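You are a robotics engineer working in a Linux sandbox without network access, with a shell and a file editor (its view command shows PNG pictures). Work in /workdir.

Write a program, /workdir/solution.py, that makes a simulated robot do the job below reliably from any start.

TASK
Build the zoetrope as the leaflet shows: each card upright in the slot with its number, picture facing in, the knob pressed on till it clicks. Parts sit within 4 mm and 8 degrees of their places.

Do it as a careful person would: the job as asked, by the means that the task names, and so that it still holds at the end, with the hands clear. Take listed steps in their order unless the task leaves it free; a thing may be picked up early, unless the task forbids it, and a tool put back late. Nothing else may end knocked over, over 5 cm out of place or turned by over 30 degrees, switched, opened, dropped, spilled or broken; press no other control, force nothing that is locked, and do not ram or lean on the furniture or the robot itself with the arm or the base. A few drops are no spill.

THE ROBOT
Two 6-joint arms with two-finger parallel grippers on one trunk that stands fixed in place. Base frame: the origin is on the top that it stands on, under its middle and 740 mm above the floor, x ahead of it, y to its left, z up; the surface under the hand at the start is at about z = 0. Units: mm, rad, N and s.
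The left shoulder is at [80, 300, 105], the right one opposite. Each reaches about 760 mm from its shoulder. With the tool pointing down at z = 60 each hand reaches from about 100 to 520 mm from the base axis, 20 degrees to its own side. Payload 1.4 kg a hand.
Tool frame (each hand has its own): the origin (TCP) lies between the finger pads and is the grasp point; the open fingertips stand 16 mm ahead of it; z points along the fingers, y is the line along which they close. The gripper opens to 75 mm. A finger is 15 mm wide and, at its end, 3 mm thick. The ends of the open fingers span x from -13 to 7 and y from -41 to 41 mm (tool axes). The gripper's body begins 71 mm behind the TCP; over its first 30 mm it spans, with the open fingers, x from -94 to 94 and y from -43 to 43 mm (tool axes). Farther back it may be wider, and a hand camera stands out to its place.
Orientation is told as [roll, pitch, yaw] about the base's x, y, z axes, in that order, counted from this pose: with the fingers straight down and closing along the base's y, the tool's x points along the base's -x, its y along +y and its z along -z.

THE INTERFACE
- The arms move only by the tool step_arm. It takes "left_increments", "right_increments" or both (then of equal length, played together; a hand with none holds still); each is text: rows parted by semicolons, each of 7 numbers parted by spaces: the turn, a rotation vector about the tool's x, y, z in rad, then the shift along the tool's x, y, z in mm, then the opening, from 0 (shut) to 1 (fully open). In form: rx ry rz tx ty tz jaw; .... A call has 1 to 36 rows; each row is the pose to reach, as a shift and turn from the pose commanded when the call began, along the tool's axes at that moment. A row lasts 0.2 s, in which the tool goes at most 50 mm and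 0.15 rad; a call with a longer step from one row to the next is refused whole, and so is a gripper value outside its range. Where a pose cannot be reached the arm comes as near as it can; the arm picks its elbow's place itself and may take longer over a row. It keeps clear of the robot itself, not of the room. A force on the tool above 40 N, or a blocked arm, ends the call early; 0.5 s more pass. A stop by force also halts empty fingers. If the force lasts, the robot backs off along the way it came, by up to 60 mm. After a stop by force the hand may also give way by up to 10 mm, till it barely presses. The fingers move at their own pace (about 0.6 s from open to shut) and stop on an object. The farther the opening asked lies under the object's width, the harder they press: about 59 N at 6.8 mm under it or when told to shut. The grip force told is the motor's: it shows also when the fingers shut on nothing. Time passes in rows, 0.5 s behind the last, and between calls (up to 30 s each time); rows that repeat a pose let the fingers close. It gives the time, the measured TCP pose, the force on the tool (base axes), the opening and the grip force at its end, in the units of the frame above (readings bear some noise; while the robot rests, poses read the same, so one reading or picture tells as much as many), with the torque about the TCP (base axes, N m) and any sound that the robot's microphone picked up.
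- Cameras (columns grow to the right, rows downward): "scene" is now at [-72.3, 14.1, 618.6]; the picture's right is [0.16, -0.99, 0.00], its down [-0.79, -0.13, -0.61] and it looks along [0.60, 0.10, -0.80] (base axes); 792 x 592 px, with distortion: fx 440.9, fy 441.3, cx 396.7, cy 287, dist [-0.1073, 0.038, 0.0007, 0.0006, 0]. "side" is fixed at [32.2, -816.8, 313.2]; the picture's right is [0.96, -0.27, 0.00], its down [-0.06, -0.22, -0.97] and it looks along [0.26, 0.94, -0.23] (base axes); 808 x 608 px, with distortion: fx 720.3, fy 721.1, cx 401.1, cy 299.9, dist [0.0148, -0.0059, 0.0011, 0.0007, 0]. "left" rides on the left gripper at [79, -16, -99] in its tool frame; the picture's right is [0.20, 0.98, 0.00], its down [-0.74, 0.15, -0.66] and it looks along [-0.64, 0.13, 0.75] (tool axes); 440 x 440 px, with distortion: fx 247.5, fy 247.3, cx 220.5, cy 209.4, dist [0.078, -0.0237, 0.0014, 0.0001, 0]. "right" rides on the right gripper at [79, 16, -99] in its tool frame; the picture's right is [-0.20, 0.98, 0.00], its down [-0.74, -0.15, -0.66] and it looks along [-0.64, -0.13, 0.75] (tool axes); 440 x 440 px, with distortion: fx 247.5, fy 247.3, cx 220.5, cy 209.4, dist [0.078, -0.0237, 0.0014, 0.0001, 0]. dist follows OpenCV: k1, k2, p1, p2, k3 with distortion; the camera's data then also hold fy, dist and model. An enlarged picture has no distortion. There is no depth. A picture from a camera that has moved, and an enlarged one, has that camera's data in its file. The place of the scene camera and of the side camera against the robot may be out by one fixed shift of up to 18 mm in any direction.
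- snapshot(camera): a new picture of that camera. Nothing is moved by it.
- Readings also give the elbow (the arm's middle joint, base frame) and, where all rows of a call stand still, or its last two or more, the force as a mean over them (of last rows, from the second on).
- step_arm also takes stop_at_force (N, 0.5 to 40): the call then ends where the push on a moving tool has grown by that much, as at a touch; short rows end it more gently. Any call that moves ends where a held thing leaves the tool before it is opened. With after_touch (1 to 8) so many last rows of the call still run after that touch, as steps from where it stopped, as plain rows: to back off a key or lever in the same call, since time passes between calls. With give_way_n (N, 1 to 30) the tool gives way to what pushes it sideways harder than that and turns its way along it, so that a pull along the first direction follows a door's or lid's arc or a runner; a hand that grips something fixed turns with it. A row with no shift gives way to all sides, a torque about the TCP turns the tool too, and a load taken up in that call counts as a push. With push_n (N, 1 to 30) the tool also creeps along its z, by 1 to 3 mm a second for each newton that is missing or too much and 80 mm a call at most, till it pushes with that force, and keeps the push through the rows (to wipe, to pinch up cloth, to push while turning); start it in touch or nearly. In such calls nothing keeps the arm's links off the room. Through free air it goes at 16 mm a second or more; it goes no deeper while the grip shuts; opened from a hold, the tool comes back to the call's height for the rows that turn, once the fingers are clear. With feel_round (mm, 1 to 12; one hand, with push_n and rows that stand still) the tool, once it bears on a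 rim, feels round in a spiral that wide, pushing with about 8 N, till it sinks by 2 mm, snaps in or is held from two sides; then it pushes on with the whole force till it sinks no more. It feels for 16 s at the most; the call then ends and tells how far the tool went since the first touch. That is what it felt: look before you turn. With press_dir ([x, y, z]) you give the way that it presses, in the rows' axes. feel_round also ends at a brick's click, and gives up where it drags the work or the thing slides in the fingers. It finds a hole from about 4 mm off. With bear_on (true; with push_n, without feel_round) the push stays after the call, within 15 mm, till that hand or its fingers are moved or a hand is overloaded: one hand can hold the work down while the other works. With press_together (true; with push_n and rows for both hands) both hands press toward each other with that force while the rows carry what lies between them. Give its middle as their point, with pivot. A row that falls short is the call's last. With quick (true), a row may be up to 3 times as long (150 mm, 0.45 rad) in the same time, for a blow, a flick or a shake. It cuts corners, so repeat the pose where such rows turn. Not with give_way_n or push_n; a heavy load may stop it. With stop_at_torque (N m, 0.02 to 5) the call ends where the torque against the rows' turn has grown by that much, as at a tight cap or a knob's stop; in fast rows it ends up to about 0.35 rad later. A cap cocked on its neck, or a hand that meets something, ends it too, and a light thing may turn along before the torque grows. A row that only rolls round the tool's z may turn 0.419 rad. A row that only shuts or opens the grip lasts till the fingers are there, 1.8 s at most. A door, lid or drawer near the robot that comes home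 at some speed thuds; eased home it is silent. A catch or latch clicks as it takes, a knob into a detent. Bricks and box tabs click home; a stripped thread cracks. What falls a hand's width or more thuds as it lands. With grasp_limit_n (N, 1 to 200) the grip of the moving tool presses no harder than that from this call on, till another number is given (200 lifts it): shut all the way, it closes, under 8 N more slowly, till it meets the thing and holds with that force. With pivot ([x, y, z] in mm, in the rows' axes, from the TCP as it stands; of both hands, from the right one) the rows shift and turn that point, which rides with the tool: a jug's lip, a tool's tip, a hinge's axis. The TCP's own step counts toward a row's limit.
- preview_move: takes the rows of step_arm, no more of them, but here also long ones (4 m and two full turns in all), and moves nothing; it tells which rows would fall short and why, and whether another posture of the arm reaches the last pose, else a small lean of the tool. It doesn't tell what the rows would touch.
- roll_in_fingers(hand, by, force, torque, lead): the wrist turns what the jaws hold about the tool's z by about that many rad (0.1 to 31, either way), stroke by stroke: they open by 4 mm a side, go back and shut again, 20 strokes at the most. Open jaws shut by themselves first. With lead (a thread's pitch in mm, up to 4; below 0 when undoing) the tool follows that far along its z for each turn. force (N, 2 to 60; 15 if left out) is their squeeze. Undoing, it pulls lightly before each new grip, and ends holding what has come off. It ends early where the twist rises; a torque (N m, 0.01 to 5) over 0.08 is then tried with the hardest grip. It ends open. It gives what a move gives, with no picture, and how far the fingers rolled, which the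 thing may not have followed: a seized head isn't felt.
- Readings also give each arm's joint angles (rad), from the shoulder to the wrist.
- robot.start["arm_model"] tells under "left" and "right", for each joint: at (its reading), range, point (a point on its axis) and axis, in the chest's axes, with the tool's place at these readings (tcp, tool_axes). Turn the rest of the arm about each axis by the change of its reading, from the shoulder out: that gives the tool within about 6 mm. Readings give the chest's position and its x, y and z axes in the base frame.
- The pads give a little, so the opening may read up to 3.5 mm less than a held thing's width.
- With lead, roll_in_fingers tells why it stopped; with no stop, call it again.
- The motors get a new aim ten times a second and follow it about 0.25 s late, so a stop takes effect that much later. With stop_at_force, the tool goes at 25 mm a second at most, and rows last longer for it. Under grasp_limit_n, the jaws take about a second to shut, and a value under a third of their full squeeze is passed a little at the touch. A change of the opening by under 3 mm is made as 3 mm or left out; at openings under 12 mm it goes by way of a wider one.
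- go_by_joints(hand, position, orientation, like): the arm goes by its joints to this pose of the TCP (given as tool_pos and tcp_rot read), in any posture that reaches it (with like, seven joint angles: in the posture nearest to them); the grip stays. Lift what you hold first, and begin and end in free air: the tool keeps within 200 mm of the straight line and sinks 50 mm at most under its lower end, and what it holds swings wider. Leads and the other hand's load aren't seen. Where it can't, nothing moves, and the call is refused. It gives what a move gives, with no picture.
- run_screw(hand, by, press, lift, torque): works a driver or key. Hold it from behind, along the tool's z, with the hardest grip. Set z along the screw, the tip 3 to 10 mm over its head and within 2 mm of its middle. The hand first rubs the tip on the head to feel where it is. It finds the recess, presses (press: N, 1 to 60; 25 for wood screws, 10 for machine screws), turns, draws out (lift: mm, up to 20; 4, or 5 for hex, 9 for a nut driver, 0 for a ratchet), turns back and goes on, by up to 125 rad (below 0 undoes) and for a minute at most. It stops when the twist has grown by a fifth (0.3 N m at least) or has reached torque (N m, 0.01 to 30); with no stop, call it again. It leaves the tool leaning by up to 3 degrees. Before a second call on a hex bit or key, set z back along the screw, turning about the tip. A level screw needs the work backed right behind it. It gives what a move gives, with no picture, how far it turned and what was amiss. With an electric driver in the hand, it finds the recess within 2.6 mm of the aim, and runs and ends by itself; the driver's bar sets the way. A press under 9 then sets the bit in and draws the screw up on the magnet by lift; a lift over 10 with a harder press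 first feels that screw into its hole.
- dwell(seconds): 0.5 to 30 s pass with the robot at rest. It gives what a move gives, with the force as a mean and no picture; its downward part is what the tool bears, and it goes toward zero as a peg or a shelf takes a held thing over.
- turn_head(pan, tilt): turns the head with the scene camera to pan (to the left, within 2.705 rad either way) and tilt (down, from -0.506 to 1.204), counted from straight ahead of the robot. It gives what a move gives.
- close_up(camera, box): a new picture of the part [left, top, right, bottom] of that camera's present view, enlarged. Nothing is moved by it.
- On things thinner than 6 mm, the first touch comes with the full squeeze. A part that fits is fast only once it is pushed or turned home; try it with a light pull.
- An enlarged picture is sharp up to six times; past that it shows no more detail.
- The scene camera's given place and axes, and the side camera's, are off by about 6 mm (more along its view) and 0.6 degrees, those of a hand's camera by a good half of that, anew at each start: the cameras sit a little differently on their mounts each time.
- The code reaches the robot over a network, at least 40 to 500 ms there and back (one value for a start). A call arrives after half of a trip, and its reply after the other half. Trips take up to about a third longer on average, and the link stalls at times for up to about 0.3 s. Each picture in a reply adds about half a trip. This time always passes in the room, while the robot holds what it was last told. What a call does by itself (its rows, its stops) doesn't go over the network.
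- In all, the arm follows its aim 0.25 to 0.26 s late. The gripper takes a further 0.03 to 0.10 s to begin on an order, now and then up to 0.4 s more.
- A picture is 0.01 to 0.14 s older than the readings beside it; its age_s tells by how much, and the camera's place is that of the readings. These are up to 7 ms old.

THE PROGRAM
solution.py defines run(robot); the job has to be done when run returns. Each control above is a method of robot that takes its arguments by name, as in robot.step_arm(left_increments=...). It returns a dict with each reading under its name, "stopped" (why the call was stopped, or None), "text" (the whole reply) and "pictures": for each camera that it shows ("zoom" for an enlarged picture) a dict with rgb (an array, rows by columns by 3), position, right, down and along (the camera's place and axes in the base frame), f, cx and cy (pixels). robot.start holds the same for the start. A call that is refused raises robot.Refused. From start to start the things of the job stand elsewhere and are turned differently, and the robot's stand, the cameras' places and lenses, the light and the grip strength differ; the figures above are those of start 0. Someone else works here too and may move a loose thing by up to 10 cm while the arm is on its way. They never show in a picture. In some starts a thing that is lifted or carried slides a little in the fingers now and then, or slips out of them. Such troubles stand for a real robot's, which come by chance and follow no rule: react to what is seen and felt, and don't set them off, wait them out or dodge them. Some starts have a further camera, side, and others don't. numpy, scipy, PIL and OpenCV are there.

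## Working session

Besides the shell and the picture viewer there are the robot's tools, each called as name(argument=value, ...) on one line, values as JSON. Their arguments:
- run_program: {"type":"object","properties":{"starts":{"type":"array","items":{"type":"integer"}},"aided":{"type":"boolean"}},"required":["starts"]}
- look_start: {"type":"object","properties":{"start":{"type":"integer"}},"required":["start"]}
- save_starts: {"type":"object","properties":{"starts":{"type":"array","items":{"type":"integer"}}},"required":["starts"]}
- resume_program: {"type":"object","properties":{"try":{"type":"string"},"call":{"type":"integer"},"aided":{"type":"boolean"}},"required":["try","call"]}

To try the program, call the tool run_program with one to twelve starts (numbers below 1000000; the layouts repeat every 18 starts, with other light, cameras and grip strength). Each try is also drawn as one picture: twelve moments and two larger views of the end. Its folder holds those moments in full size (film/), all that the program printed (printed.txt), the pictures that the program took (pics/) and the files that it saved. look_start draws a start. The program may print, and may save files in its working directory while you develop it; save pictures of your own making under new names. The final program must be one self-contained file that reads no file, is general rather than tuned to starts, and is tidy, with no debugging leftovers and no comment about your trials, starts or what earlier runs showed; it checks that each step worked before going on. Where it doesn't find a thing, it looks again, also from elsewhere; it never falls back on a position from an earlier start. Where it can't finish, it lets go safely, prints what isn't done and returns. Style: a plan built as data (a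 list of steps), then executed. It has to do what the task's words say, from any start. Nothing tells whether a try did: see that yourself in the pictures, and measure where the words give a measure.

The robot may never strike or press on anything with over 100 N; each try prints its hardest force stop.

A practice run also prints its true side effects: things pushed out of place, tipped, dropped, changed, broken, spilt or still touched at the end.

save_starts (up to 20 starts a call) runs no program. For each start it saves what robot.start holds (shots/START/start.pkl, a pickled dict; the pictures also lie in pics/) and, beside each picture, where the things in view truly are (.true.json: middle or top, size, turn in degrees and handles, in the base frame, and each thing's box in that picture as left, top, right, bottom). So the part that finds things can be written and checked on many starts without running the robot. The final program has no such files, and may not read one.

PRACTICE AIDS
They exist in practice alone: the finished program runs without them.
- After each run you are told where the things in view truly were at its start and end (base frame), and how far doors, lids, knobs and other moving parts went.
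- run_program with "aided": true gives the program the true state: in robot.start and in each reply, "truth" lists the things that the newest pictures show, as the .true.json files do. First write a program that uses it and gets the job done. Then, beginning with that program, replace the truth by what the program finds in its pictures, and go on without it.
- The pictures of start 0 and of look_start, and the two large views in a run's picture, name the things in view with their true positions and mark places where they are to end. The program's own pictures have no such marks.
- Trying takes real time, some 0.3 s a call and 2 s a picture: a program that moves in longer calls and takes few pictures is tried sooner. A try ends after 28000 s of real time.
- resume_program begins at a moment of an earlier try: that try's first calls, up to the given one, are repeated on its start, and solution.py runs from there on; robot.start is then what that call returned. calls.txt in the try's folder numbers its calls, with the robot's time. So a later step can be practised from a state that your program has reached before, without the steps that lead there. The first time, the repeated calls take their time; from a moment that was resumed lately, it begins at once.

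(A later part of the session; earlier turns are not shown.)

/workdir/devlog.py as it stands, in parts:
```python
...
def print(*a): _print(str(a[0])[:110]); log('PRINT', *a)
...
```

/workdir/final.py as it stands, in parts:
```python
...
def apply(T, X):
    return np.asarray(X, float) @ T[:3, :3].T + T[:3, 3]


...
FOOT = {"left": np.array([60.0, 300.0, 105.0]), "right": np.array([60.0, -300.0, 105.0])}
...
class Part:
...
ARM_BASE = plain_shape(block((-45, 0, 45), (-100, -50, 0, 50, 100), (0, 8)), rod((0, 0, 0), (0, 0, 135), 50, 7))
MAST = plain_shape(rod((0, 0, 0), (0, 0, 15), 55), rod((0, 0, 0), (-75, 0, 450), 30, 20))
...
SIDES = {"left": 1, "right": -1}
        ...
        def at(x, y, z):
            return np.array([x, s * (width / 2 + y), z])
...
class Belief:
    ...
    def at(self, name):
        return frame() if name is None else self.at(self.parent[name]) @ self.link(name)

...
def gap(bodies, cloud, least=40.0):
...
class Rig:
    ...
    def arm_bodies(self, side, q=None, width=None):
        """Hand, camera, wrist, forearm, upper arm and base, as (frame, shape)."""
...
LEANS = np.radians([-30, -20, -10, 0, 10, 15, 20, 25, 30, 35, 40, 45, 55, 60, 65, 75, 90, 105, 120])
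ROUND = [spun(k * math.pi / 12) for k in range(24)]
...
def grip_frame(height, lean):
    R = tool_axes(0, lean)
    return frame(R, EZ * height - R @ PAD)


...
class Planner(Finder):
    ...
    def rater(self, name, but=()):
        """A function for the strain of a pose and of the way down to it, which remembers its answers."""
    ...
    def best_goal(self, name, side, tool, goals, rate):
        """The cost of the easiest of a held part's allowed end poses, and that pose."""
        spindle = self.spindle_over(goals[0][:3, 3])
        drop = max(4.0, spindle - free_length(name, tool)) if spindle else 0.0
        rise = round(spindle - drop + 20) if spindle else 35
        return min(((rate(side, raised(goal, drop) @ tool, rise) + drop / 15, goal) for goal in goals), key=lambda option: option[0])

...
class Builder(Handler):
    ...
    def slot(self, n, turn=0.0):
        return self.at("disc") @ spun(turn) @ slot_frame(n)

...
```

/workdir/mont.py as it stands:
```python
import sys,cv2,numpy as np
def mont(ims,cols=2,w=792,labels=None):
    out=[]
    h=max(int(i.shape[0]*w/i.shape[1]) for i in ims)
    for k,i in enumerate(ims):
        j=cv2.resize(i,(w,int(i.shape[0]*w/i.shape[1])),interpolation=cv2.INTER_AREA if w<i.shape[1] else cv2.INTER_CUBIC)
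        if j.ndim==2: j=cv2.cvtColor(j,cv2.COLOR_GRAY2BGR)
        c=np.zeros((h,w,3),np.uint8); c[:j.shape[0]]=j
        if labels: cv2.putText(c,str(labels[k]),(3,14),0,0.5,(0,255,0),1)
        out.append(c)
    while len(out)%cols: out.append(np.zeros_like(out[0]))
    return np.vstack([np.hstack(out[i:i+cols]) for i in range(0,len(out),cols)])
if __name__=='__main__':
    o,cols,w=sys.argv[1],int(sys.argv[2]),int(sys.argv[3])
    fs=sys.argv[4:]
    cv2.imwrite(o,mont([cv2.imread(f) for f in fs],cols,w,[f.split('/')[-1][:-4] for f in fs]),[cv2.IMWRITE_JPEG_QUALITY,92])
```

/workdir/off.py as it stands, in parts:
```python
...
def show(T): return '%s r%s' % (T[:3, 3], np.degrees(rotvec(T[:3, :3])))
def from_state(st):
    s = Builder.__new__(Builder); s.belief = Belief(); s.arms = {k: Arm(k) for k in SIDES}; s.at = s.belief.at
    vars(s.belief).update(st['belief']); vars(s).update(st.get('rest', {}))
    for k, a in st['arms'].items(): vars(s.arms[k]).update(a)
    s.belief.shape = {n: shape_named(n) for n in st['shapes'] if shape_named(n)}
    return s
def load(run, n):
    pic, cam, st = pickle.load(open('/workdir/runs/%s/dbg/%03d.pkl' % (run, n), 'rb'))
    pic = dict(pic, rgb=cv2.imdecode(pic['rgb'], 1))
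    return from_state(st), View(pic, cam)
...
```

View /workdir/v/a.png

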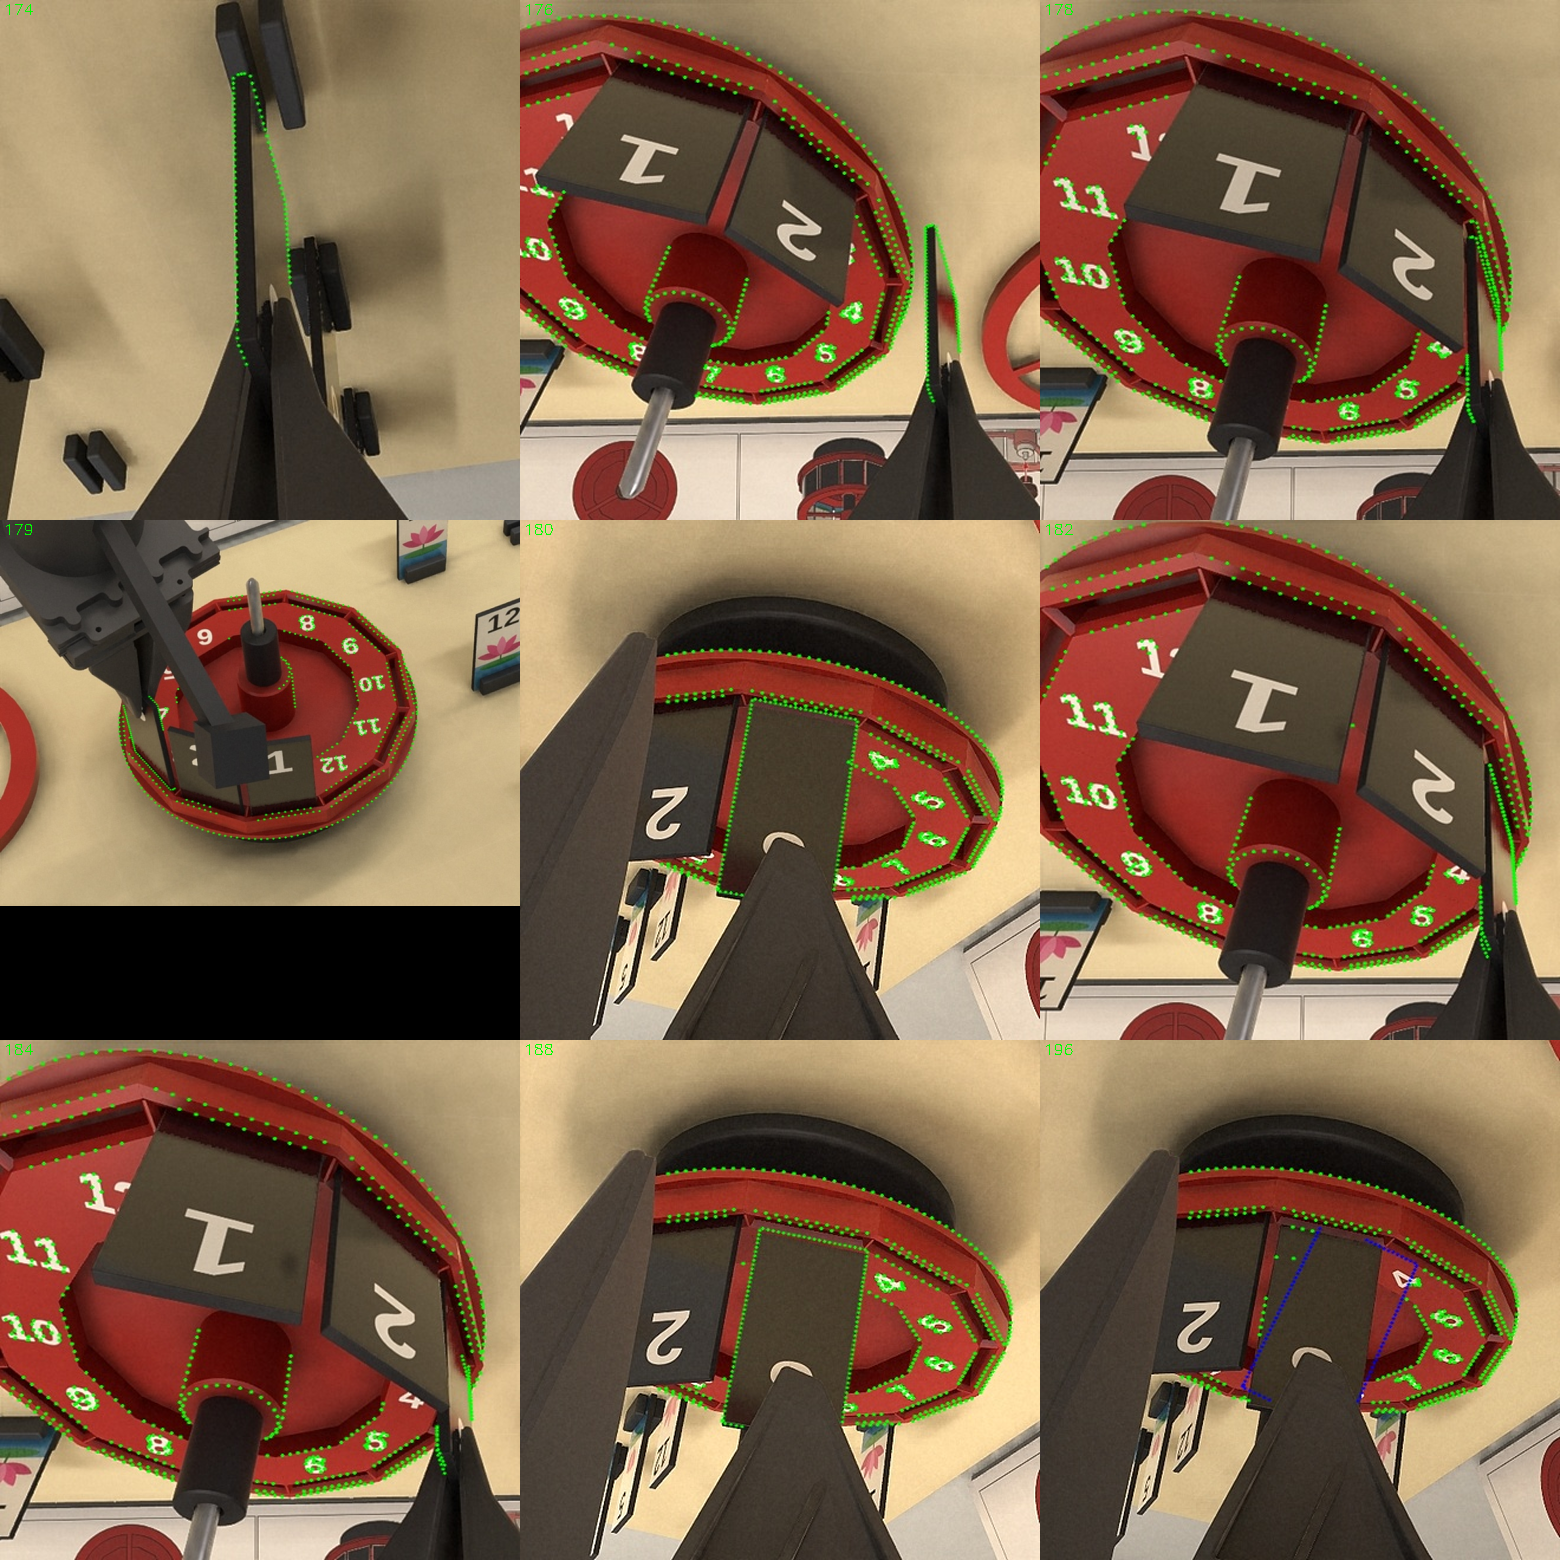

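```bash
cd /workdir && awk '$1>=262 && $1<=293' runs/016_start28/log.txt | grep -v "see+ [a-z]* disc" | cut -c1-170
```

```text
262   see left disc score 0.69/0.66 n 505 sur 0.2 step [-0.3 -0.  -0.1] [-0.   0.2 -0.1] 0.03s
262   see left card 2 score 0.66/0.52 n 88 sur 0.2 step [ 0.1 -0.1 -0. ] [-0.3  0.3 -0. ] 0.02s
262   see+ left card 2 score 0.67/0.53 n 88 sur 0.1 step [-0.1 -0.5  0.1] [-0.7  0.5  0. ] 0.05s
262  rel card 2 [-0.1  0.  -0. ] r[ 0.4 -0.2 -0. ] 1.00
262 SAVED 9 real 488 sim 325 cpu 42
262 PRINT stand card 3 in slot 3: no hand can take the card 3 as it lies
263  drive left by [ 0.4 -0.1 35. ] short [0.8 0.  0.8] dq [ 1.1 -1.9 -1.5 -2.7 -1.2 -1.8] F [2.8, -0.3, 2.2] w 15.0 1.5s
264   see scene stand score 0.68/0.71 n 103 sur 0.9 step [ 0.  -0.  -0.1] [-0.1 -0.1  0. ] 0.04s
264   see scene board score 0.89/0.89 n 316 sur 4.8 step [ 2.   0.9 -2.4] [0.1 0.  0. ] 0.04s
265  drive left by [-176.1  296.7   85.9] short [-0.6 -0.3 -1.4] dq [ 5.  -4.9 10.2 -6.1 -5.2 -1.5] F [-0.5, -1.6, -3.4] w 15.0 2.3s
268   see scene stand score 0.69/0.74 n 95 sur 0.9 step [ 4.  -0.7 -0.6] [-0.2 -0.4  0. ] 0.04s
268   see scene board score 0.89/0.86 n 461 sur 4.4 step [ 0.9  1.1 -0.6] [0.4 0.4 0.1] 0.04s
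269  drive left by [ 165.1 -496.2  -79.9] short [-0.8  1.7 -0.1] dq [-0.6 -7.1  7.1 -0.3  6.3  3.4] F [2.0, -1.8, 2.0] w 74.9 3.8s
270   see left stand nothing
270   see left board score 0.74/0.55 n 143 sur 0.4 step [-1.5  0.3 -0.1] [-0.2 -0.1 -0.1] 0.03s
271   see+ left card 3 score 0.96/0.94 n 159 sur 2.3 step [ 1.2 -8.3 -1.1] [ 0.2  0.7 -0.2] 0.06s
271   see left card 3 score 0.96/0.94 n 159 sur 0.7 step [ 1.1 -0.5 -1. ] [0.2 0.6 0. ] 0.02s
271 FOUND card 3 [450.8  22.3  41. ] tilt 1 yaw -0
273 PICK card 3 left cost 6.9 lean 30 at [450.5  22.4  10. ] q [-0.5  0.7  1.2  1.1 -0.5 -0.9] to [325.2 289.7  51.7] [-0.1 -0.3  2.2  0.9  0.3  0.7]
274  drive left by [158.1 -28.  -74. ] short [ 0.2 -3.  -1.6] dq [ -4.   12.3 -13.9   4.7  -4.3  -3.2] F [1.3, -0.5, 0.9] w 19.2 2.3s
275   see left card 3 score 0.87/0.89 n 160 sur 2.6 step [-3.  -2.1  1.8] [-0.2 -0.6 -0.6] 0.02s
275   see left board score 0.92/0.92 n 75 sur 0.9 step [ 0.5  0.1 -0. ] [-0.2  0.1  0.2] 0.03s
276  drive left by [ -4.   -4.7 -39.7] short [-0.8 -1.3  0.3] dq [-3.8  3.  -6.8  6.2  1.6 -0.1] F [-2.3, 0.1, -2.3] w 19.2 1.4s
277   see left card 3 score 0.84/0.83 n 173 sur 1.1 step [ 0.1 -0.9  0.5] [-0.2 -0.3 -0.3] 0.02s
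277   see left board score 0.90/0.91 n 48 sur 0.1 step [0.2 0.1 0.2] [ 0. -0.  0.] 0.03s
278  drive left by [-0.8 -1.8  0.8] short [-0.6 -2.3 -1. ] dq [-5.2 -0.4  5.  -8.4  0.6 -0.4] F [-7.2, 3.3, -2.4] w 19.2 1.0s
279   see left card 3 score 0.84/0.82 n 174 sur 1.3 step [ 0.3 -0.  -0.4] [-0.1 -0.1 -0.1] 0.02s
279   see left board score 0.91/0.91 n 45 sur 0.1 step [-0.  -0.   0.1] [-0.   0.   0.1] 0.03s
280  grip left 0 -> 2.1 36.2
281  drive left by [ 0.4  0.  30. ] short [ 0.3 -1.2 -0.6] dq [-1.4  2.  -0.3 -3.7 -1.3  2. ] F [-7.0, 2.7, -2.2] w 2.1 2.8s
282   see left card 3 score 0.85/0.86 n 113 sur 8.8 step [ 0.1 -2.6  1.9] [-0.1  0.1 -0.1] 0.01s
282  in hand [ 0.2 -5.2  0.8] r[-0.4 -0.  -0.2]
283  drive left by [-138.8  267.    37.1] short [0.5 0.1 0.1] dq [-0.5 -0.8  1.1 -3.2  1.2 -1.2] F [0.0, -0.6, 2.2] w 2.1 10.5s
284   see left disc score 0.65/0.61 n 255 sur 0.8 step [-0.9  1.3 -2. ] [-0.2  0.1  0.2] 0.03s
284   see left card 3 score 0.75/0.74 n 112 sur 0.7 step [ 0.8  0.5 -0.6] [ 0. -0.  0.] 0.02s
284  rel card 3 [22.5 -0.4 31.9] r[-0.1 -0.2 -0.2] 1.28
285  drive left by [ 11.1 -18.7 -19.3] short [-0.2  1.   0.6] dq [ 3.9 -3.   0.3  0.2 -1.3 -4.7] F [-3.2, 1.7, -2.7] w 2.1 3.3s
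286   see left disc score 0.64/0.63 n 328 sur 0.4 step [-0.2 -0.4  0.6] [-0.2 -0.1  0. ] 0.03s
286   see left card 3 nothing
286   see+ left card 3 score 0.50/0.36 n 17 sur 0.6 step [-0.   0.7 -1.5] [-0.6  1.6  0.1] 0.09s
287   see scene disc score 0.73/0.72 n 527 sur 0.4 step [-1.8 -2.4 -0.1] [-0.1 -0.1 -0.2] 0.04s
287   see scene card 3 nothing
288   see right disc nothing
288   see right card 3 nothing
288 PRINT stand card 3 in slot 3: the card 3 is not to be seen at its slot
289   see left card 3 nothing
289   see+ left card 3 score 0.26/0.13 n 26 sur 0.9 step [ 2.9  0.8 -1.3] [-0.5 -1.2 -0.6] 0.08s
290  grip left 15.1 -> 15.0 0.2
291  drive left by [ 0.4 -0.  35. ] short [ 1.4 -0.2  0. ] dq [-0.6 -0.5  1.8 -7.1  1.5  3.1] F [3.6, 0.0, 2.4] w 15.0 1.4s
292   see scene stand score 0.64/0.66 n 105 sur 1.8 step [-0.6 -0.3  0.7] [-0.4 -0.   0.1] 0.04s
292   see scene board score 0.90/0.90 n 361 sur 1.6 step [ 1.1  0.7 -1.6] [ 0.2  0.1 -0.2] 0.04s
293   see+ scene card 3 score 0.21/0.17 n 188 sur 4.8 step [-5.   6.4 -0.7] [1.  0.8 4.8] 0.06s
293   see+ scene card 3 score 0.96/0.96 n 167 sur 0.6 step [-3.1 -2.3  0.3] [ 0.2  0.2 -4.3] 0.64s
293   see scene card 3 score 0.96/0.96 n 167 sur 0.0 step [ 0.3  0.2 -0.5] [0. 0. 0.] 0.02s
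293 FOUND card 3 [341.9 368.6  11.5] tilt 90 yaw 169
293 PRINT stand card 3 in slot 3: no hand can take the card 3 as it lies
```

```bash
cd /workdir && awk '$1>=308 && $1<=325' runs/016_start30/log.txt | grep -v "see+ [a-z]* disc" | cut -c1-170
```

```text
308   see right disc score 0.68/0.67 n 288 sur 0.9 step [ 0.6 -0.8  0.3] [ 0.   0.1 -0.1] 0.03s
308   see right card 7 score 0.86/0.84 n 148 sur 0.5 step [ 0.3 -0.  -0.2] [-0.1  0.6  0.5] 0.02s
308  rel card 7 [ 0.1  0.2 -0.1] r[-0.6  0.1  0.4] 1.01
308 SAVED 14 real 640 sim 411 cpu 39
308 PICK card 8 right cost 8.8 lean 20 at [ 454.2 -253.9    9.3] q [0.1 0.5 1.4 1.2 0.4 1.5] to [351.7 -38.6  50.3] [ 0.8  0.3  1.5  1.1 -0.3 -1. ]
309  drive left by [114.3  53.8  -1.8] short [-0.7  0.1  0.3] dq [ 3.7 -6.5  5.7 -2.5 -6.  -5.1] F [0.7, -0.6, -0.9] w 74.5 2.4s
310  drive right by [  72.6 -213.4  -29.5] short [-0.6  0.2  0.7] dq [ 0.5  1.8 -5.5  7.2  0.1 -2.4] F [-3.4, -0.8, -2.6] w 18.4 3.1s
311   see right card 8 score 0.83/0.84 n 163 sur 1.0 step [-0.5 -0.9 -1.4] [-0.4 -0.5 -0.2] 0.03s
311   see right board score 0.94/0.94 n 35 sur 0.0 step [0.2 0.1 0.2] [ 0.   0.  -0.1] 0.03s
312  drive right by [ -2.1  -0.  -40.8] short [-0.5 -0.   2. ] dq [ 0.9 -5.6  0.3  2.1 -2.  -3.1] F [-2.9, -0.9, -0.5] w 18.4 1.4s
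313   see right card 8 score 0.81/0.82 n 163 sur 0.4 step [-0.  -0.6  0.6] [-0.1 -0.1 -0.2] 0.02s
313   see right board score 0.94/0.94 n 26 sur 0.2 step [-0.3  0.1 -0.3] [-0.   0.1  0. ] 0.03s
314  grip right 0 -> 2.4 35.7
315  drive right by [ 0.1 -0.2 30. ] short [ 0.4  0.5 -1.1] dq [ 2.3 -1.8  6.8 -8.5 -2.4  0.3] F [-3.8, -0.2, -2.5] w 2.4 2.9s
316   see right card 8 score 0.85/0.78 n 122 sur 0.3 step [ 0.1  0.4 -0.5] [-0.5  0.4  0.4] 0.01s
316  in hand [ 0.  -0.3  2. ] r[-0.7  0.2  0.2]
317 STOPPED stopped in row 9 (right hand): the held thing left the tool; the commanded pose is now the measured one
317 TEXT heard: thud | stopped in row 9 (right hand): the held thing left the tool; the commanded pose is now the measured one ['stopped', 'text', 'heard', 'stopped in ro
317 PRINT stand card 8 in slot 8: the right arm stopped: stopped in row 9 (right hand): the held thing left the tool; the commanded pose is now the measured one
318  grip right 13.0 -> 12.9 0.2
320   see scene stand score 0.64/0.46 n 88 sur 0.8 step [ 0.1  0.1 -0.2] [-0.1 -0.  -0. ] 0.04s
320   see scene board score 0.84/0.84 n 465 sur 2.1 step [ 0.5  0.2 -0.2] [0.1 0.1 0.1] 0.04s
321   see+ scene card 8 score 0.24/0.16 n 188 sur 15.0 step [-11.8  14.6  -3.6] [-0.3  2.8  7.8] 0.04s
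321   see+ scene card 8 score 0.75/0.63 n 113 sur 33.2 step [26.  10.3  7.1] [-16.9  -0.8   7.9] 0.42s
322   see+ scene card 8 score 0.61/0.35 n 41 sur 14.0 step [ 4.4 -0.6 -0.8] [-0.  -3.6 34.9] 0.06s
322   see+ scene card 8 score 0.87/0.39 n 47 sur 0.5 step [-2.5  1.2  0.5] [-0.  -2.   3.8] 0.31s
323   see+ scene card 8 score 0.56/0.27 n 44 sur 14.6 step [ 2.9  3.7 -1.3] [ 0.1 -3.9 34.6] 0.07s
323   see+ scene card 8 score 0.90/0.43 n 42 sur 8.6 step [-0.5  2.6 -3.7] [-1.7  5.7 28.7] 0.37s
324   see+ scene card 8 score 0.45/0.20 n 188 sur 17.3 step [-16.9   0.1  -0.5] [  1.1   2.9 -21.7] 0.08s
324   see+ scene card 8 score 0.44/0.33 n 188 sur 10.0 step [-4.5  2.4 -4.9] [-12.7  -4.5   3.7] 0.56s
325   see+ scene card 8 score 0.36/0.16 n 188 sur 9.9 step [-0.1 13.4  0.4] [  0.8  -1.5 -17.5] 0.08s
325   see+ scene card 8 score 0.42/0.24 n 130 sur 0.2 step [-1.6 -1.4  1.7] [ 0.5 -0.4 -0.6] 0.52s
325   see scene card 8 score 0.75/0.64 n 113 sur 0.8 step [-3.1  1.2  3.7] [ 0.7 -0.6  0.1] 0.01s
325 FOUND card 8 [ 448.3 -214.8   18.2] tilt 90 yaw -143
325 PRINT stand card 8 in slot 8: no hand can take the card 8 as it lies
```

```bash
cd /workdir && d=runs/016_start28/dbg; e=runs/016_start30/dbg; python3 mont.py v/a.png 3 520 $d/279.jpg $d/282.jpg $d/284.jpg $d/286.jpg $d/287.jpg $d/293.jpg $e/316.jpg $e/320.jpg $e/321.jpg
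```

```text
(no output)
```

View /workdir/v/a.png

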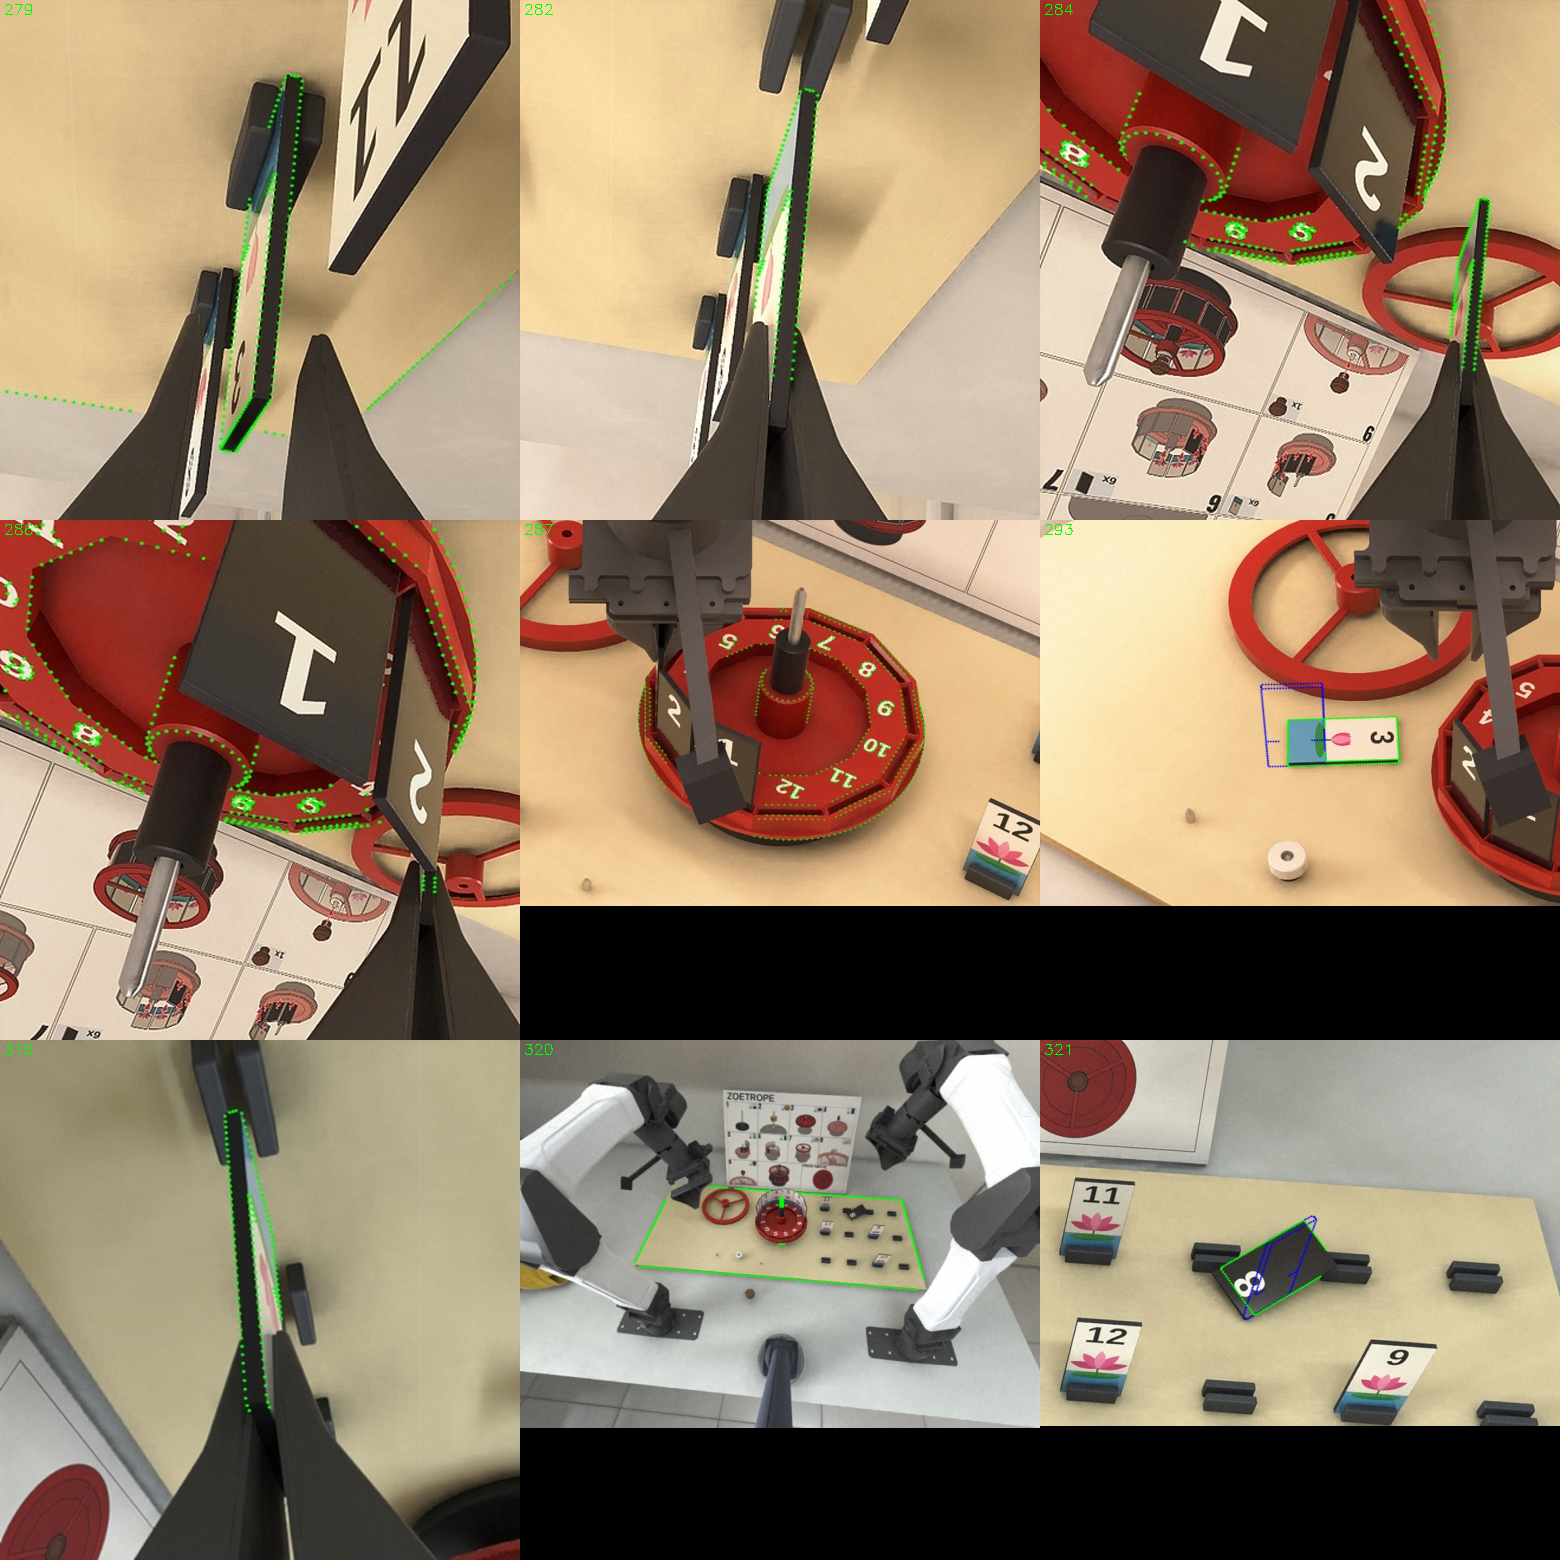

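```bash
cd /workdir && awk '$1>=483 && $1<=531' runs/016_start24/log.txt | grep -v "[a-z]* disc score" | cut -c1-150 | grep -v "see+" | head -90
```

```text
483  drive right by [ 0.1 -0.1 30. ] short [2.8 0.  0.1] dq [  1.5  -1.2   0.8 -12.6  -1.2   0.4] F [-0.1, 0.8, -2.3] w 2.3 3.7s
484   see right card 12 score 0.90/0.89 n 82 sur 0.2 step [ 0.1 -0.7 -0.1] [ 0.1 -0.1  0. ] 0.02s
484  in hand [-0.3 -0.9  1.1] r[-0.  0. -0.]
485  drive right by [ 29.4 223.2  41.5] short [ 1.4 -1.4  0.3] dq [-4.9  2.4 -4.5  2.   0.5  2.6] F [5.4, 3.2, 1.7] w 2.3 8.0s
486   see right card 12 score 0.91/0.89 n 86 sur 7.3 step [-0.6  0.6 -1. ] [-0.7 -1.5 -0.2] 0.02s
486  rel card 12 [24.7  0.2 26.9] r[-1.9  0.1 -0.4] 1.42
487  drive right by [ -5.7 -24.1 -14.2] short [-3.  -4.  -1.3] dq [ -0.6  -1.6   6.7  11.8 -10.2   5.6] F [5.8, 4.6, 3.3] w 2.3 5.3s
488   see right card 12 score 0.68/0.66 n 86 sur 0.5 step [-0.1  0.1 -0. ] [ 0.1 -0.1 -0. ] 0.03s
489   see scene card 12 score 0.78/0.62 n 110 sur 2.2 step [-0.3 -0.2 -0.9] [-0.1  0.3  0.4] 0.06s
490   see left card 12 score 0.75/0.65 n 104 sur 2.6 step [ 0.9 -0.2 -1. ] [ 0.2 -0.1 -0.3] 0.02s
490  rel card 12 [ 7.4  2.3 12.8] r[-0.2 -2.3  2.7] 0.42
491  drive right by [ 0.6 -5.4 -0.2] short [-0.8 -3.2 -1. ] dq [  0.1  -2.7   6.7   3.6 -15.1  -2.6] F [-4.7, -2.7, -0.1] w 2.3 7.1s
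492   see right card 12 score 0.69/0.64 n 85 sur 0.9 step [-0.3  0.3  0.3] [ 0.2  0.1 -0. ] 0.02s
493   see scene card 12 score 0.80/0.64 n 100 sur 2.1 step [ 0.2 -0.2 -0.8] [0.1 0.1 0.5] 0.06s
493  rel card 12 [ 5.1  3.4 13.5] r[ 0.7 -0.7  2.7] 0.53
494  drive right by [ 0.6 -5.  -0.9] short [-2.1 -4.3 -1. ] dq [-3.  -0.3  3.8 12.2 -9.1  5.2] F [5.2, 5.6, 3.4] w 2.3 7.0s
495   see right card 12 score 0.71/0.68 n 85 sur 0.2 step [-0.2  0.2  0.2] [0.1 0.1 0. ] 0.02s
496   see scene card 12 score 0.81/0.67 n 110 sur 1.6 step [ 0.3 -0.4 -0.9] [-0.   0.1  0.3] 0.05s
496  rel card 12 [ 5.9  2.5 13.1] r[-0.  -1.1  2. ] 0.52
497  drive right by [ 0.2 -5.3 -0.4] short [-2.3 -2.5 -0.9] dq [  1.4   1.5   1.   12.5 -10.2  -1.8] F [-0.7, 0.9, 0.6] w 2.3 6.2s
498   see right card 12 score 0.67/0.62 n 85 sur 0.6 step [-0.2  0.3  0.2] [ 0.2  0.  -0. ] 0.02s
499   see scene card 12 score 0.82/0.70 n 109 sur 1.5 step [ 1.3  0.1 -1.4] [ 0.  -0.   0.3] 0.05s
499  rel card 12 [ 5.2  3.  13.2] r[ 0.3 -0.5  3.2] 0.59
500  drive right by [  0.2  -5.2 -12.8] short [-8.4 -7.1 -4.8] dq [  0.    6.9   7.2  36.6 -13.7   7.6] F [2.4, 3.3, 5.6] w 2.1 11.3s
501   see right card 12 score 0.63/0.62 n 86 sur 0.1 step [ 0.  0. -0.] [ 0.1 -0.  -0. ] 0.02s
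501  rel card 12 [13.5 11.6  6.5] r[-1.2 -4.  11.5] 0.73
502  drive right by [  3.5 -14.7   6.4] short [-2.9 -0.9  0.3] dq [ 0.3 -2.   2.2  9.5  2.1  4.5] F [-5.2, -1.4, -1.5] w 2.3 15.7s
503   see right card 12 score 0.55/0.34 n 52 sur 1.3 step [-0.1  0.1  0.1] [0.1 0.1 0.3] 0.02s
504   see scene card 12 score 0.70/0.67 n 67 sur 1.4 step [ 0.9 -0.1 -1.5] [0.1 0.1 0.3] 0.05s
504  rel card 12 [ 2.5  9.6 11.9] r[0.2 0.1 8.9] 0.52
505  drive right by [ 4.  -8.5  0.8] short [-2.2 -1.   1. ] dq [ 1.1 -3.6  1.2  8.5 -2.7  0.1] F [5.8, 3.4, 0.8] w 2.3 14.8s
506   see right card 12 score 0.50/0.40 n 52 sur 0.6 step [0.1 0.2 0.2] [ 0.1 -0.2  0.1] 0.02s
507   see scene card 12 score 0.68/0.68 n 63 sur 1.2 step [ 0.9 -0.1 -1.5] [0.  0.1 0.3] 0.05s
507  rel card 12 [ 2.4  9.7 10.9] r[ 0.2 -0.3  7.9] 0.47
508  drive right by [ 3.3 -8.8  1.8] short [-2.2 -1.1 -0.5] dq [-2.1 -0.3  2.7  7.5  3.7  0.8] F [-2.5, 0.3, -2.2] w 2.3 12.9s
509   see right card 12 score 0.52/0.28 n 53 sur 3.0 step [0.2 0.2 0.2] [ 0.1 -0.2  0.4] 0.02s
510   see scene card 12 score 0.73/0.75 n 79 sur 1.7 step [ 1.9 -0.2 -1.6] [ 0.1 -0.3  0.1] 0.05s
510  rel card 12 [ 2.2  9.6 13.1] r[-0.  -0.1  8. ] 0.44
511  drive right by [ 2.1 -9.4 -0.4] short [-1.5 -0.2 -0.1] dq [-0.7  4.8 -6.4 11.1  3.6  6.4] F [1.0, 0.9, -0.8] w 2.3 15.1s
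512   see right card 12 score 0.60/0.29 n 53 sur 1.1 step [0.2 0.2 0.1] [ 0.2 -0.2  0.1] 0.02s
513   see scene card 12 score 0.67/0.69 n 81 sur 0.4 step [ 0.4  0.1 -0.6] [ 0. -0.  0.] 0.04s
513  rel card 12 [ 1.9  8.4 13. ] r[-0.3 -1.   6.9] 0.42
514  drive right by [  1.7  -8.3 -12.5] short [-3.2 -2.1 -5.4] dq [  1.4   1.8  17.7   0.8  -8.5 -12.2] F [-1.9, -1.0, 14.7] w 2.3 22.0s
515   see right card 12 score 0.52/0.39 n 23 sur 0.3 step [-0. -0. -0.] [ 0.1  0.  -0.2] 0.03s
515  rel card 12 [3.6 6.5 8.2] r[ 0.5 -1.9  5.3] 0.63
516  drive right by [-0.2 -6.   4.5] short [-1.5  0.5 -0.1] dq [ 2.2 -2.7  4.6  1.2  0.9 -3.3] F [-3.7, -1.0, -2.1] w 2.3 14.0s
517   see right card 12 score 0.64/0.52 n 50 sur 0.4 step [ 0.1 -0.1 -0. ] [-0.1 -0.   0.1] 0.02s
518   see scene card 12 score 0.69/0.73 n 84 sur 1.0 step [-0.2  0.1 -0.4] [-0.2  0.1  0.1] 0.04s
518  rel card 12 [ 1.8  6.2 11.3] r[-0.   0.3  4.8] 0.39
519  drive right by [-1.3 -6.3  1.4] short [-2.   0.2 -0.1] dq [ 1.4  0.3  0.   7.6  1.5 -0.3] F [3.5, 1.8, 0.5] w 2.3 8.4s
520   see right card 12 score 0.62/0.57 n 50 sur 0.3 step [-0.  -0.1 -0.1] [-0.1  0.1  0.1] 0.02s
520  rel card 12 [ 2.3  5.8 12.4] r[ 0.  -0.1  5.5] 0.59
521  drive right by [-1.9 -5.7  0.3] short [-1.9  0.8 -0. ] dq [ 1.  -4.   6.3 -0.4  5.3  4.8] F [0.5, -0.3, -2.1] w 2.3 9.4s
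522   see right card 12 score 0.58/0.47 n 50 sur 0.2 step [-0.1 -0.  -0. ] [-0.   0.1  0.1] 0.03s
523   see scene card 12 score 0.68/0.72 n 87 sur 0.8 step [-0.3 -0.2 -0.1] [-0.3 -0.  -0. ] 0.05s
523  rel card 12 [ 2.2  5.5 12. ] r[-0.3 -0.1  5.4] 0.37
524  drive right by [-2.3 -5.6  0.7] short [-1.6  1.3 -0.3] dq [ 1.3  5.1 -5.8 10.   7.1  2.7] F [8.3, 2.7, 2.2] w 2.3 10.3s
525   see right card 12 score 0.56/0.50 n 50 sur 0.7 step [-0.1 -0.1 -0.1] [-0.   0.2  0.2] 0.02s
525  rel card 12 [ 2.3  5.6 12.5] r[-0.1 -0.4  5.8] 0.59
526  drive right by [ -2.6  -5.2 -12. ] short [-4.1 -0.5 -4.9] dq [-0.5 14.5 -1.2 19.2  5.2 -4. ] F [1.6, -0.4, 11.5] w 2.3 23.5s
527   see right card 12 score 0.69/0.67 n 56 sur 7.1 step [-0.5  0.1 -0.1] [ 0.1  0.6 -0. ] 0.02s
527  rel card 12 [ 5.9  6.1 10.3] r[ 0.7 -4.2  3.8] 0.72
528  drive right by [-2.4 -4.6  2.8] short [-2.3  0.3  0.4] dq [  2.6   3.8  -6.9  17.9   1.3 -18.1] F [-5.6, -0.7, -2.2] w 2.3 13.9s
529   see right card 12 score 0.77/0.70 n 28 sur 0.2 step [-0.1 -0.1 -0.1] [-0.   0.1 -0.1] 0.02s
530   see scene card 12 score 0.60/0.64 n 79 sur 0.4 step [-0.6  0.   0.4] [-0.2  0.1  0.1] 0.05s
530  rel card 12 [ 2.1  5.5 10.8] r[0.3 0.2 4.3] 0.40
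530 PRINT stand card 12 in slot 12: the right arm can't reach
531   see right card 12 score 0.78/0.69 n 27 sur 0.3 step [ 0.  -0.1 -0.1] [-0.  0. -0.] 0.03s
531 PRINT stand card 12 in slot 12: the right arm can't reach
```

```bash
cd /workdir && cat > t18.py <<'E'
from off import *
s = from_state(pickle.load(open('runs/016_start28/state_9.pkl','rb')))
name='card 3'; print(show(s.at(name)), show(s.slot(3)))
rate = s.rater(name,[name])
for side in SIDES:
  for turn in ROUND[6::12]:
    print(side, [(round(math.degrees(l)), round(rate(side, s.at(name)@turn@grip_frame(51,l),40),1), round(s.best_goal(name, side, turn@grip_frame(51,l), [s.slot(3)], rate)[0],1)) for l in LEANS[3:12]])
s = from_state(pickle.load(open('runs/016_start31/state_5.pkl','rb')))
for side in SIDES: print(side, s.belief.joints[side].round(2).tolist(), s.at(side)[:3,3])
B = s.arm_bodies('right')
for nm, c in (('mast', MAST.cloud), ('lbase', ARM_BASE.cloud + FOOT['left']*(1,1,0)), ('larm', np.vstack([apply(T, sh.cloud) for T, sh in s.arm_bodies('left')[:5]]))):
    print(nm, [round(gap([b], c, 200)) for b in B[:5]])
E
python3 t18.py; grep -n "" runs/016_start31/calls.txt | sed -n '43,58p' | cut -c1-200; ls runs/016_start31/film
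```

```text
[434.7  22.5  20.1] r[ 0.5 90.3 -3.1] [325.3 289.9  51.7] r[  0.   -0.2 121.2]
left [(0, inf, inf), (10, inf, inf), (15, inf, inf), (20, inf, inf), (25, inf, inf), (30, inf, inf), (35, inf, inf), (40, inf, inf), (45, inf, inf)]
left [(0, inf, np.float64(3.8)), (10, inf, np.float64(2.8)), (15, inf, np.float64(2.7)), (20, inf, np.float64(2.6)), (25, inf, np.float64(2.6)), (30, inf, np.float64(2.6)), (35, inf, np.float64(2.6)), (40, inf, np.float64(2.9)), (45, inf, np.float64(3.1))]
right [(0, inf, inf), (10, inf, inf), (15, inf, inf), (20, inf, inf), (25, inf, inf), (30, inf, inf), (35, inf, inf), (40, inf, inf), (45, inf, inf)]
right [(0, inf, inf), (10, inf, inf), (15, inf, inf), (20, inf, inf), (25, inf, inf), (30, inf, inf), (35, inf, inf), (40, inf, inf), (45, inf, inf)]
left [1.37, -0.26, 1.56, 1.26, -0.04, 0.0] [118.7 559.2 259.9]
right [1.54, 0.55, 1.36, 0.88, 0.48, 1.03] [ 40.5 159.3  64.3]
mast [48, 101, 86, 34, 89]
lbase [34, 109, 96, 128, 200]
larm [24, 89, 61, 47, 200]
43:43 54.2 s step_arm
44:44 58.1 s step_arm
45:45 59.1 s go_by_joints
46:46 62.4 s step_arm
47:47 62.6 s close_up
48:48 64.0 s step_arm
49:49 66.1 s step_arm
50:50 67.0 s go_by_joints
51:51 69.4 s step_arm
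52:52 71.5 s step_arm
53:53 72.5 s go_by_joints
54:54 77.0 s step_arm
55:55 78.0 s go_by_joints
56:56 79.9 s step_arm
57:57 80.8 s go_by_joints
00_0s.png
01_12s.png
02_13s.png
03_16s.png
04_22s.png
05_28s.png
06_29s.png
07_31s.png
08_46s.png
09_62s.png
10_69s.png
11_81s.png
```

```bash
cd /workdir && d=runs/016_start24/dbg; python3 mont.py v/a.png 3 520 $d/486.jpg $d/488.jpg $d/489.jpg $d/490.jpg $d/501.jpg $d/523.jpg; cat > t19.py <<'E'
from off import *
for n in (488, 492, 495, 506, 520):
    s, v = load('016_start24', n)
    B = s.arm_bodies('right')
    print(n, s.belief.joints['right'].round(2).tolist(), show(s.at('right')))
    for nm in ('stand', 'leaflet', 'card 11', 'card 1'):
        print('  ', nm, [round(gap([b], apply(s.at(nm), s.belief.shape[nm].cloud), 200)) for b in B[:5]])
    print('   left', [round(gap([b], np.vstack([apply(T, sh.cloud) for T, sh in s.arm_bodies('left')[:5]]), 200)) for b in B[:5]])
print(show(s.at('leaflet')), show(s.at('board')))
E
python3 t19.py
```

```text
488 [0.5, 0.4, 1.32, 1.29, -0.06, -0.83] [ 380.1 -106.2  126.7] r[ 27.5 168.8  -0.2]
   stand [37, 77, 105, 155, 200]
   leaflet [76, 200, 200, 200, 200]
   card 11 [16, 105, 143, 195, 200]
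   card 1 [8, 115, 150, 185, 200]
   left [81, 67, 121, 115, 200]
492 [0.5, 0.43, 1.28, 1.34, -0.07, -0.87] [ 381.7 -106.9  127.1] r[ 31.7 169.   -2.3]
   stand [39, 79, 107, 153, 200]
   leaflet [69, 200, 200, 200, 200]
   card 11 [14, 107, 146, 197, 200]
   card 1 [11, 117, 152, 186, 200]
   left [81, 64, 122, 117, 200]
495 [0.49, 0.42, 1.29, 1.33, -0.08, -0.91] [ 384.6 -106.9  127.6] r[ 35.2 167.5  -2.2]
   stand [39, 79, 107, 153, 200]
   leaflet [69, 200, 200, 200, 200]
   card 11 [14, 107, 146, 197, 200]
   card 1 [11, 118, 152, 187, 200]
   left [83, 66, 123, 118, 200]
506 [0.41, 0.46, 1.24, 1.4, -0.12, -1.29] [ 409.1 -128.2  126.5] r[ 72.3 155.4  -5.5]
   stand [38, 78, 110, 143, 200]
   leaflet [68, 153, 139, 200, 200]
   card 11 [14, 106, 149, 198, 200]
   card 1 [10, 116, 151, 184, 200]
   left [117, 64, 155, 150, 200]
520 [0.31, 0.45, 1.24, 1.47, -0.13, -1.76] [ 425.5 -163.9  128.1] r[113.7 129.7  -8.5]
   stand [39, 77, 115, 154, 200]
   leaflet [110, 135, 140, 200, 200]
   card 11 [14, 107, 152, 200, 200]
   card 1 [11, 117, 152, 183, 200]
   left [166, 81, 194, 187, 200]
[ 363.5 -172.8   10.7] r[-0.   0.1 -0.6] [ 363.5 -174.8   10.7] r[-0.   0.1 -0.6]
```

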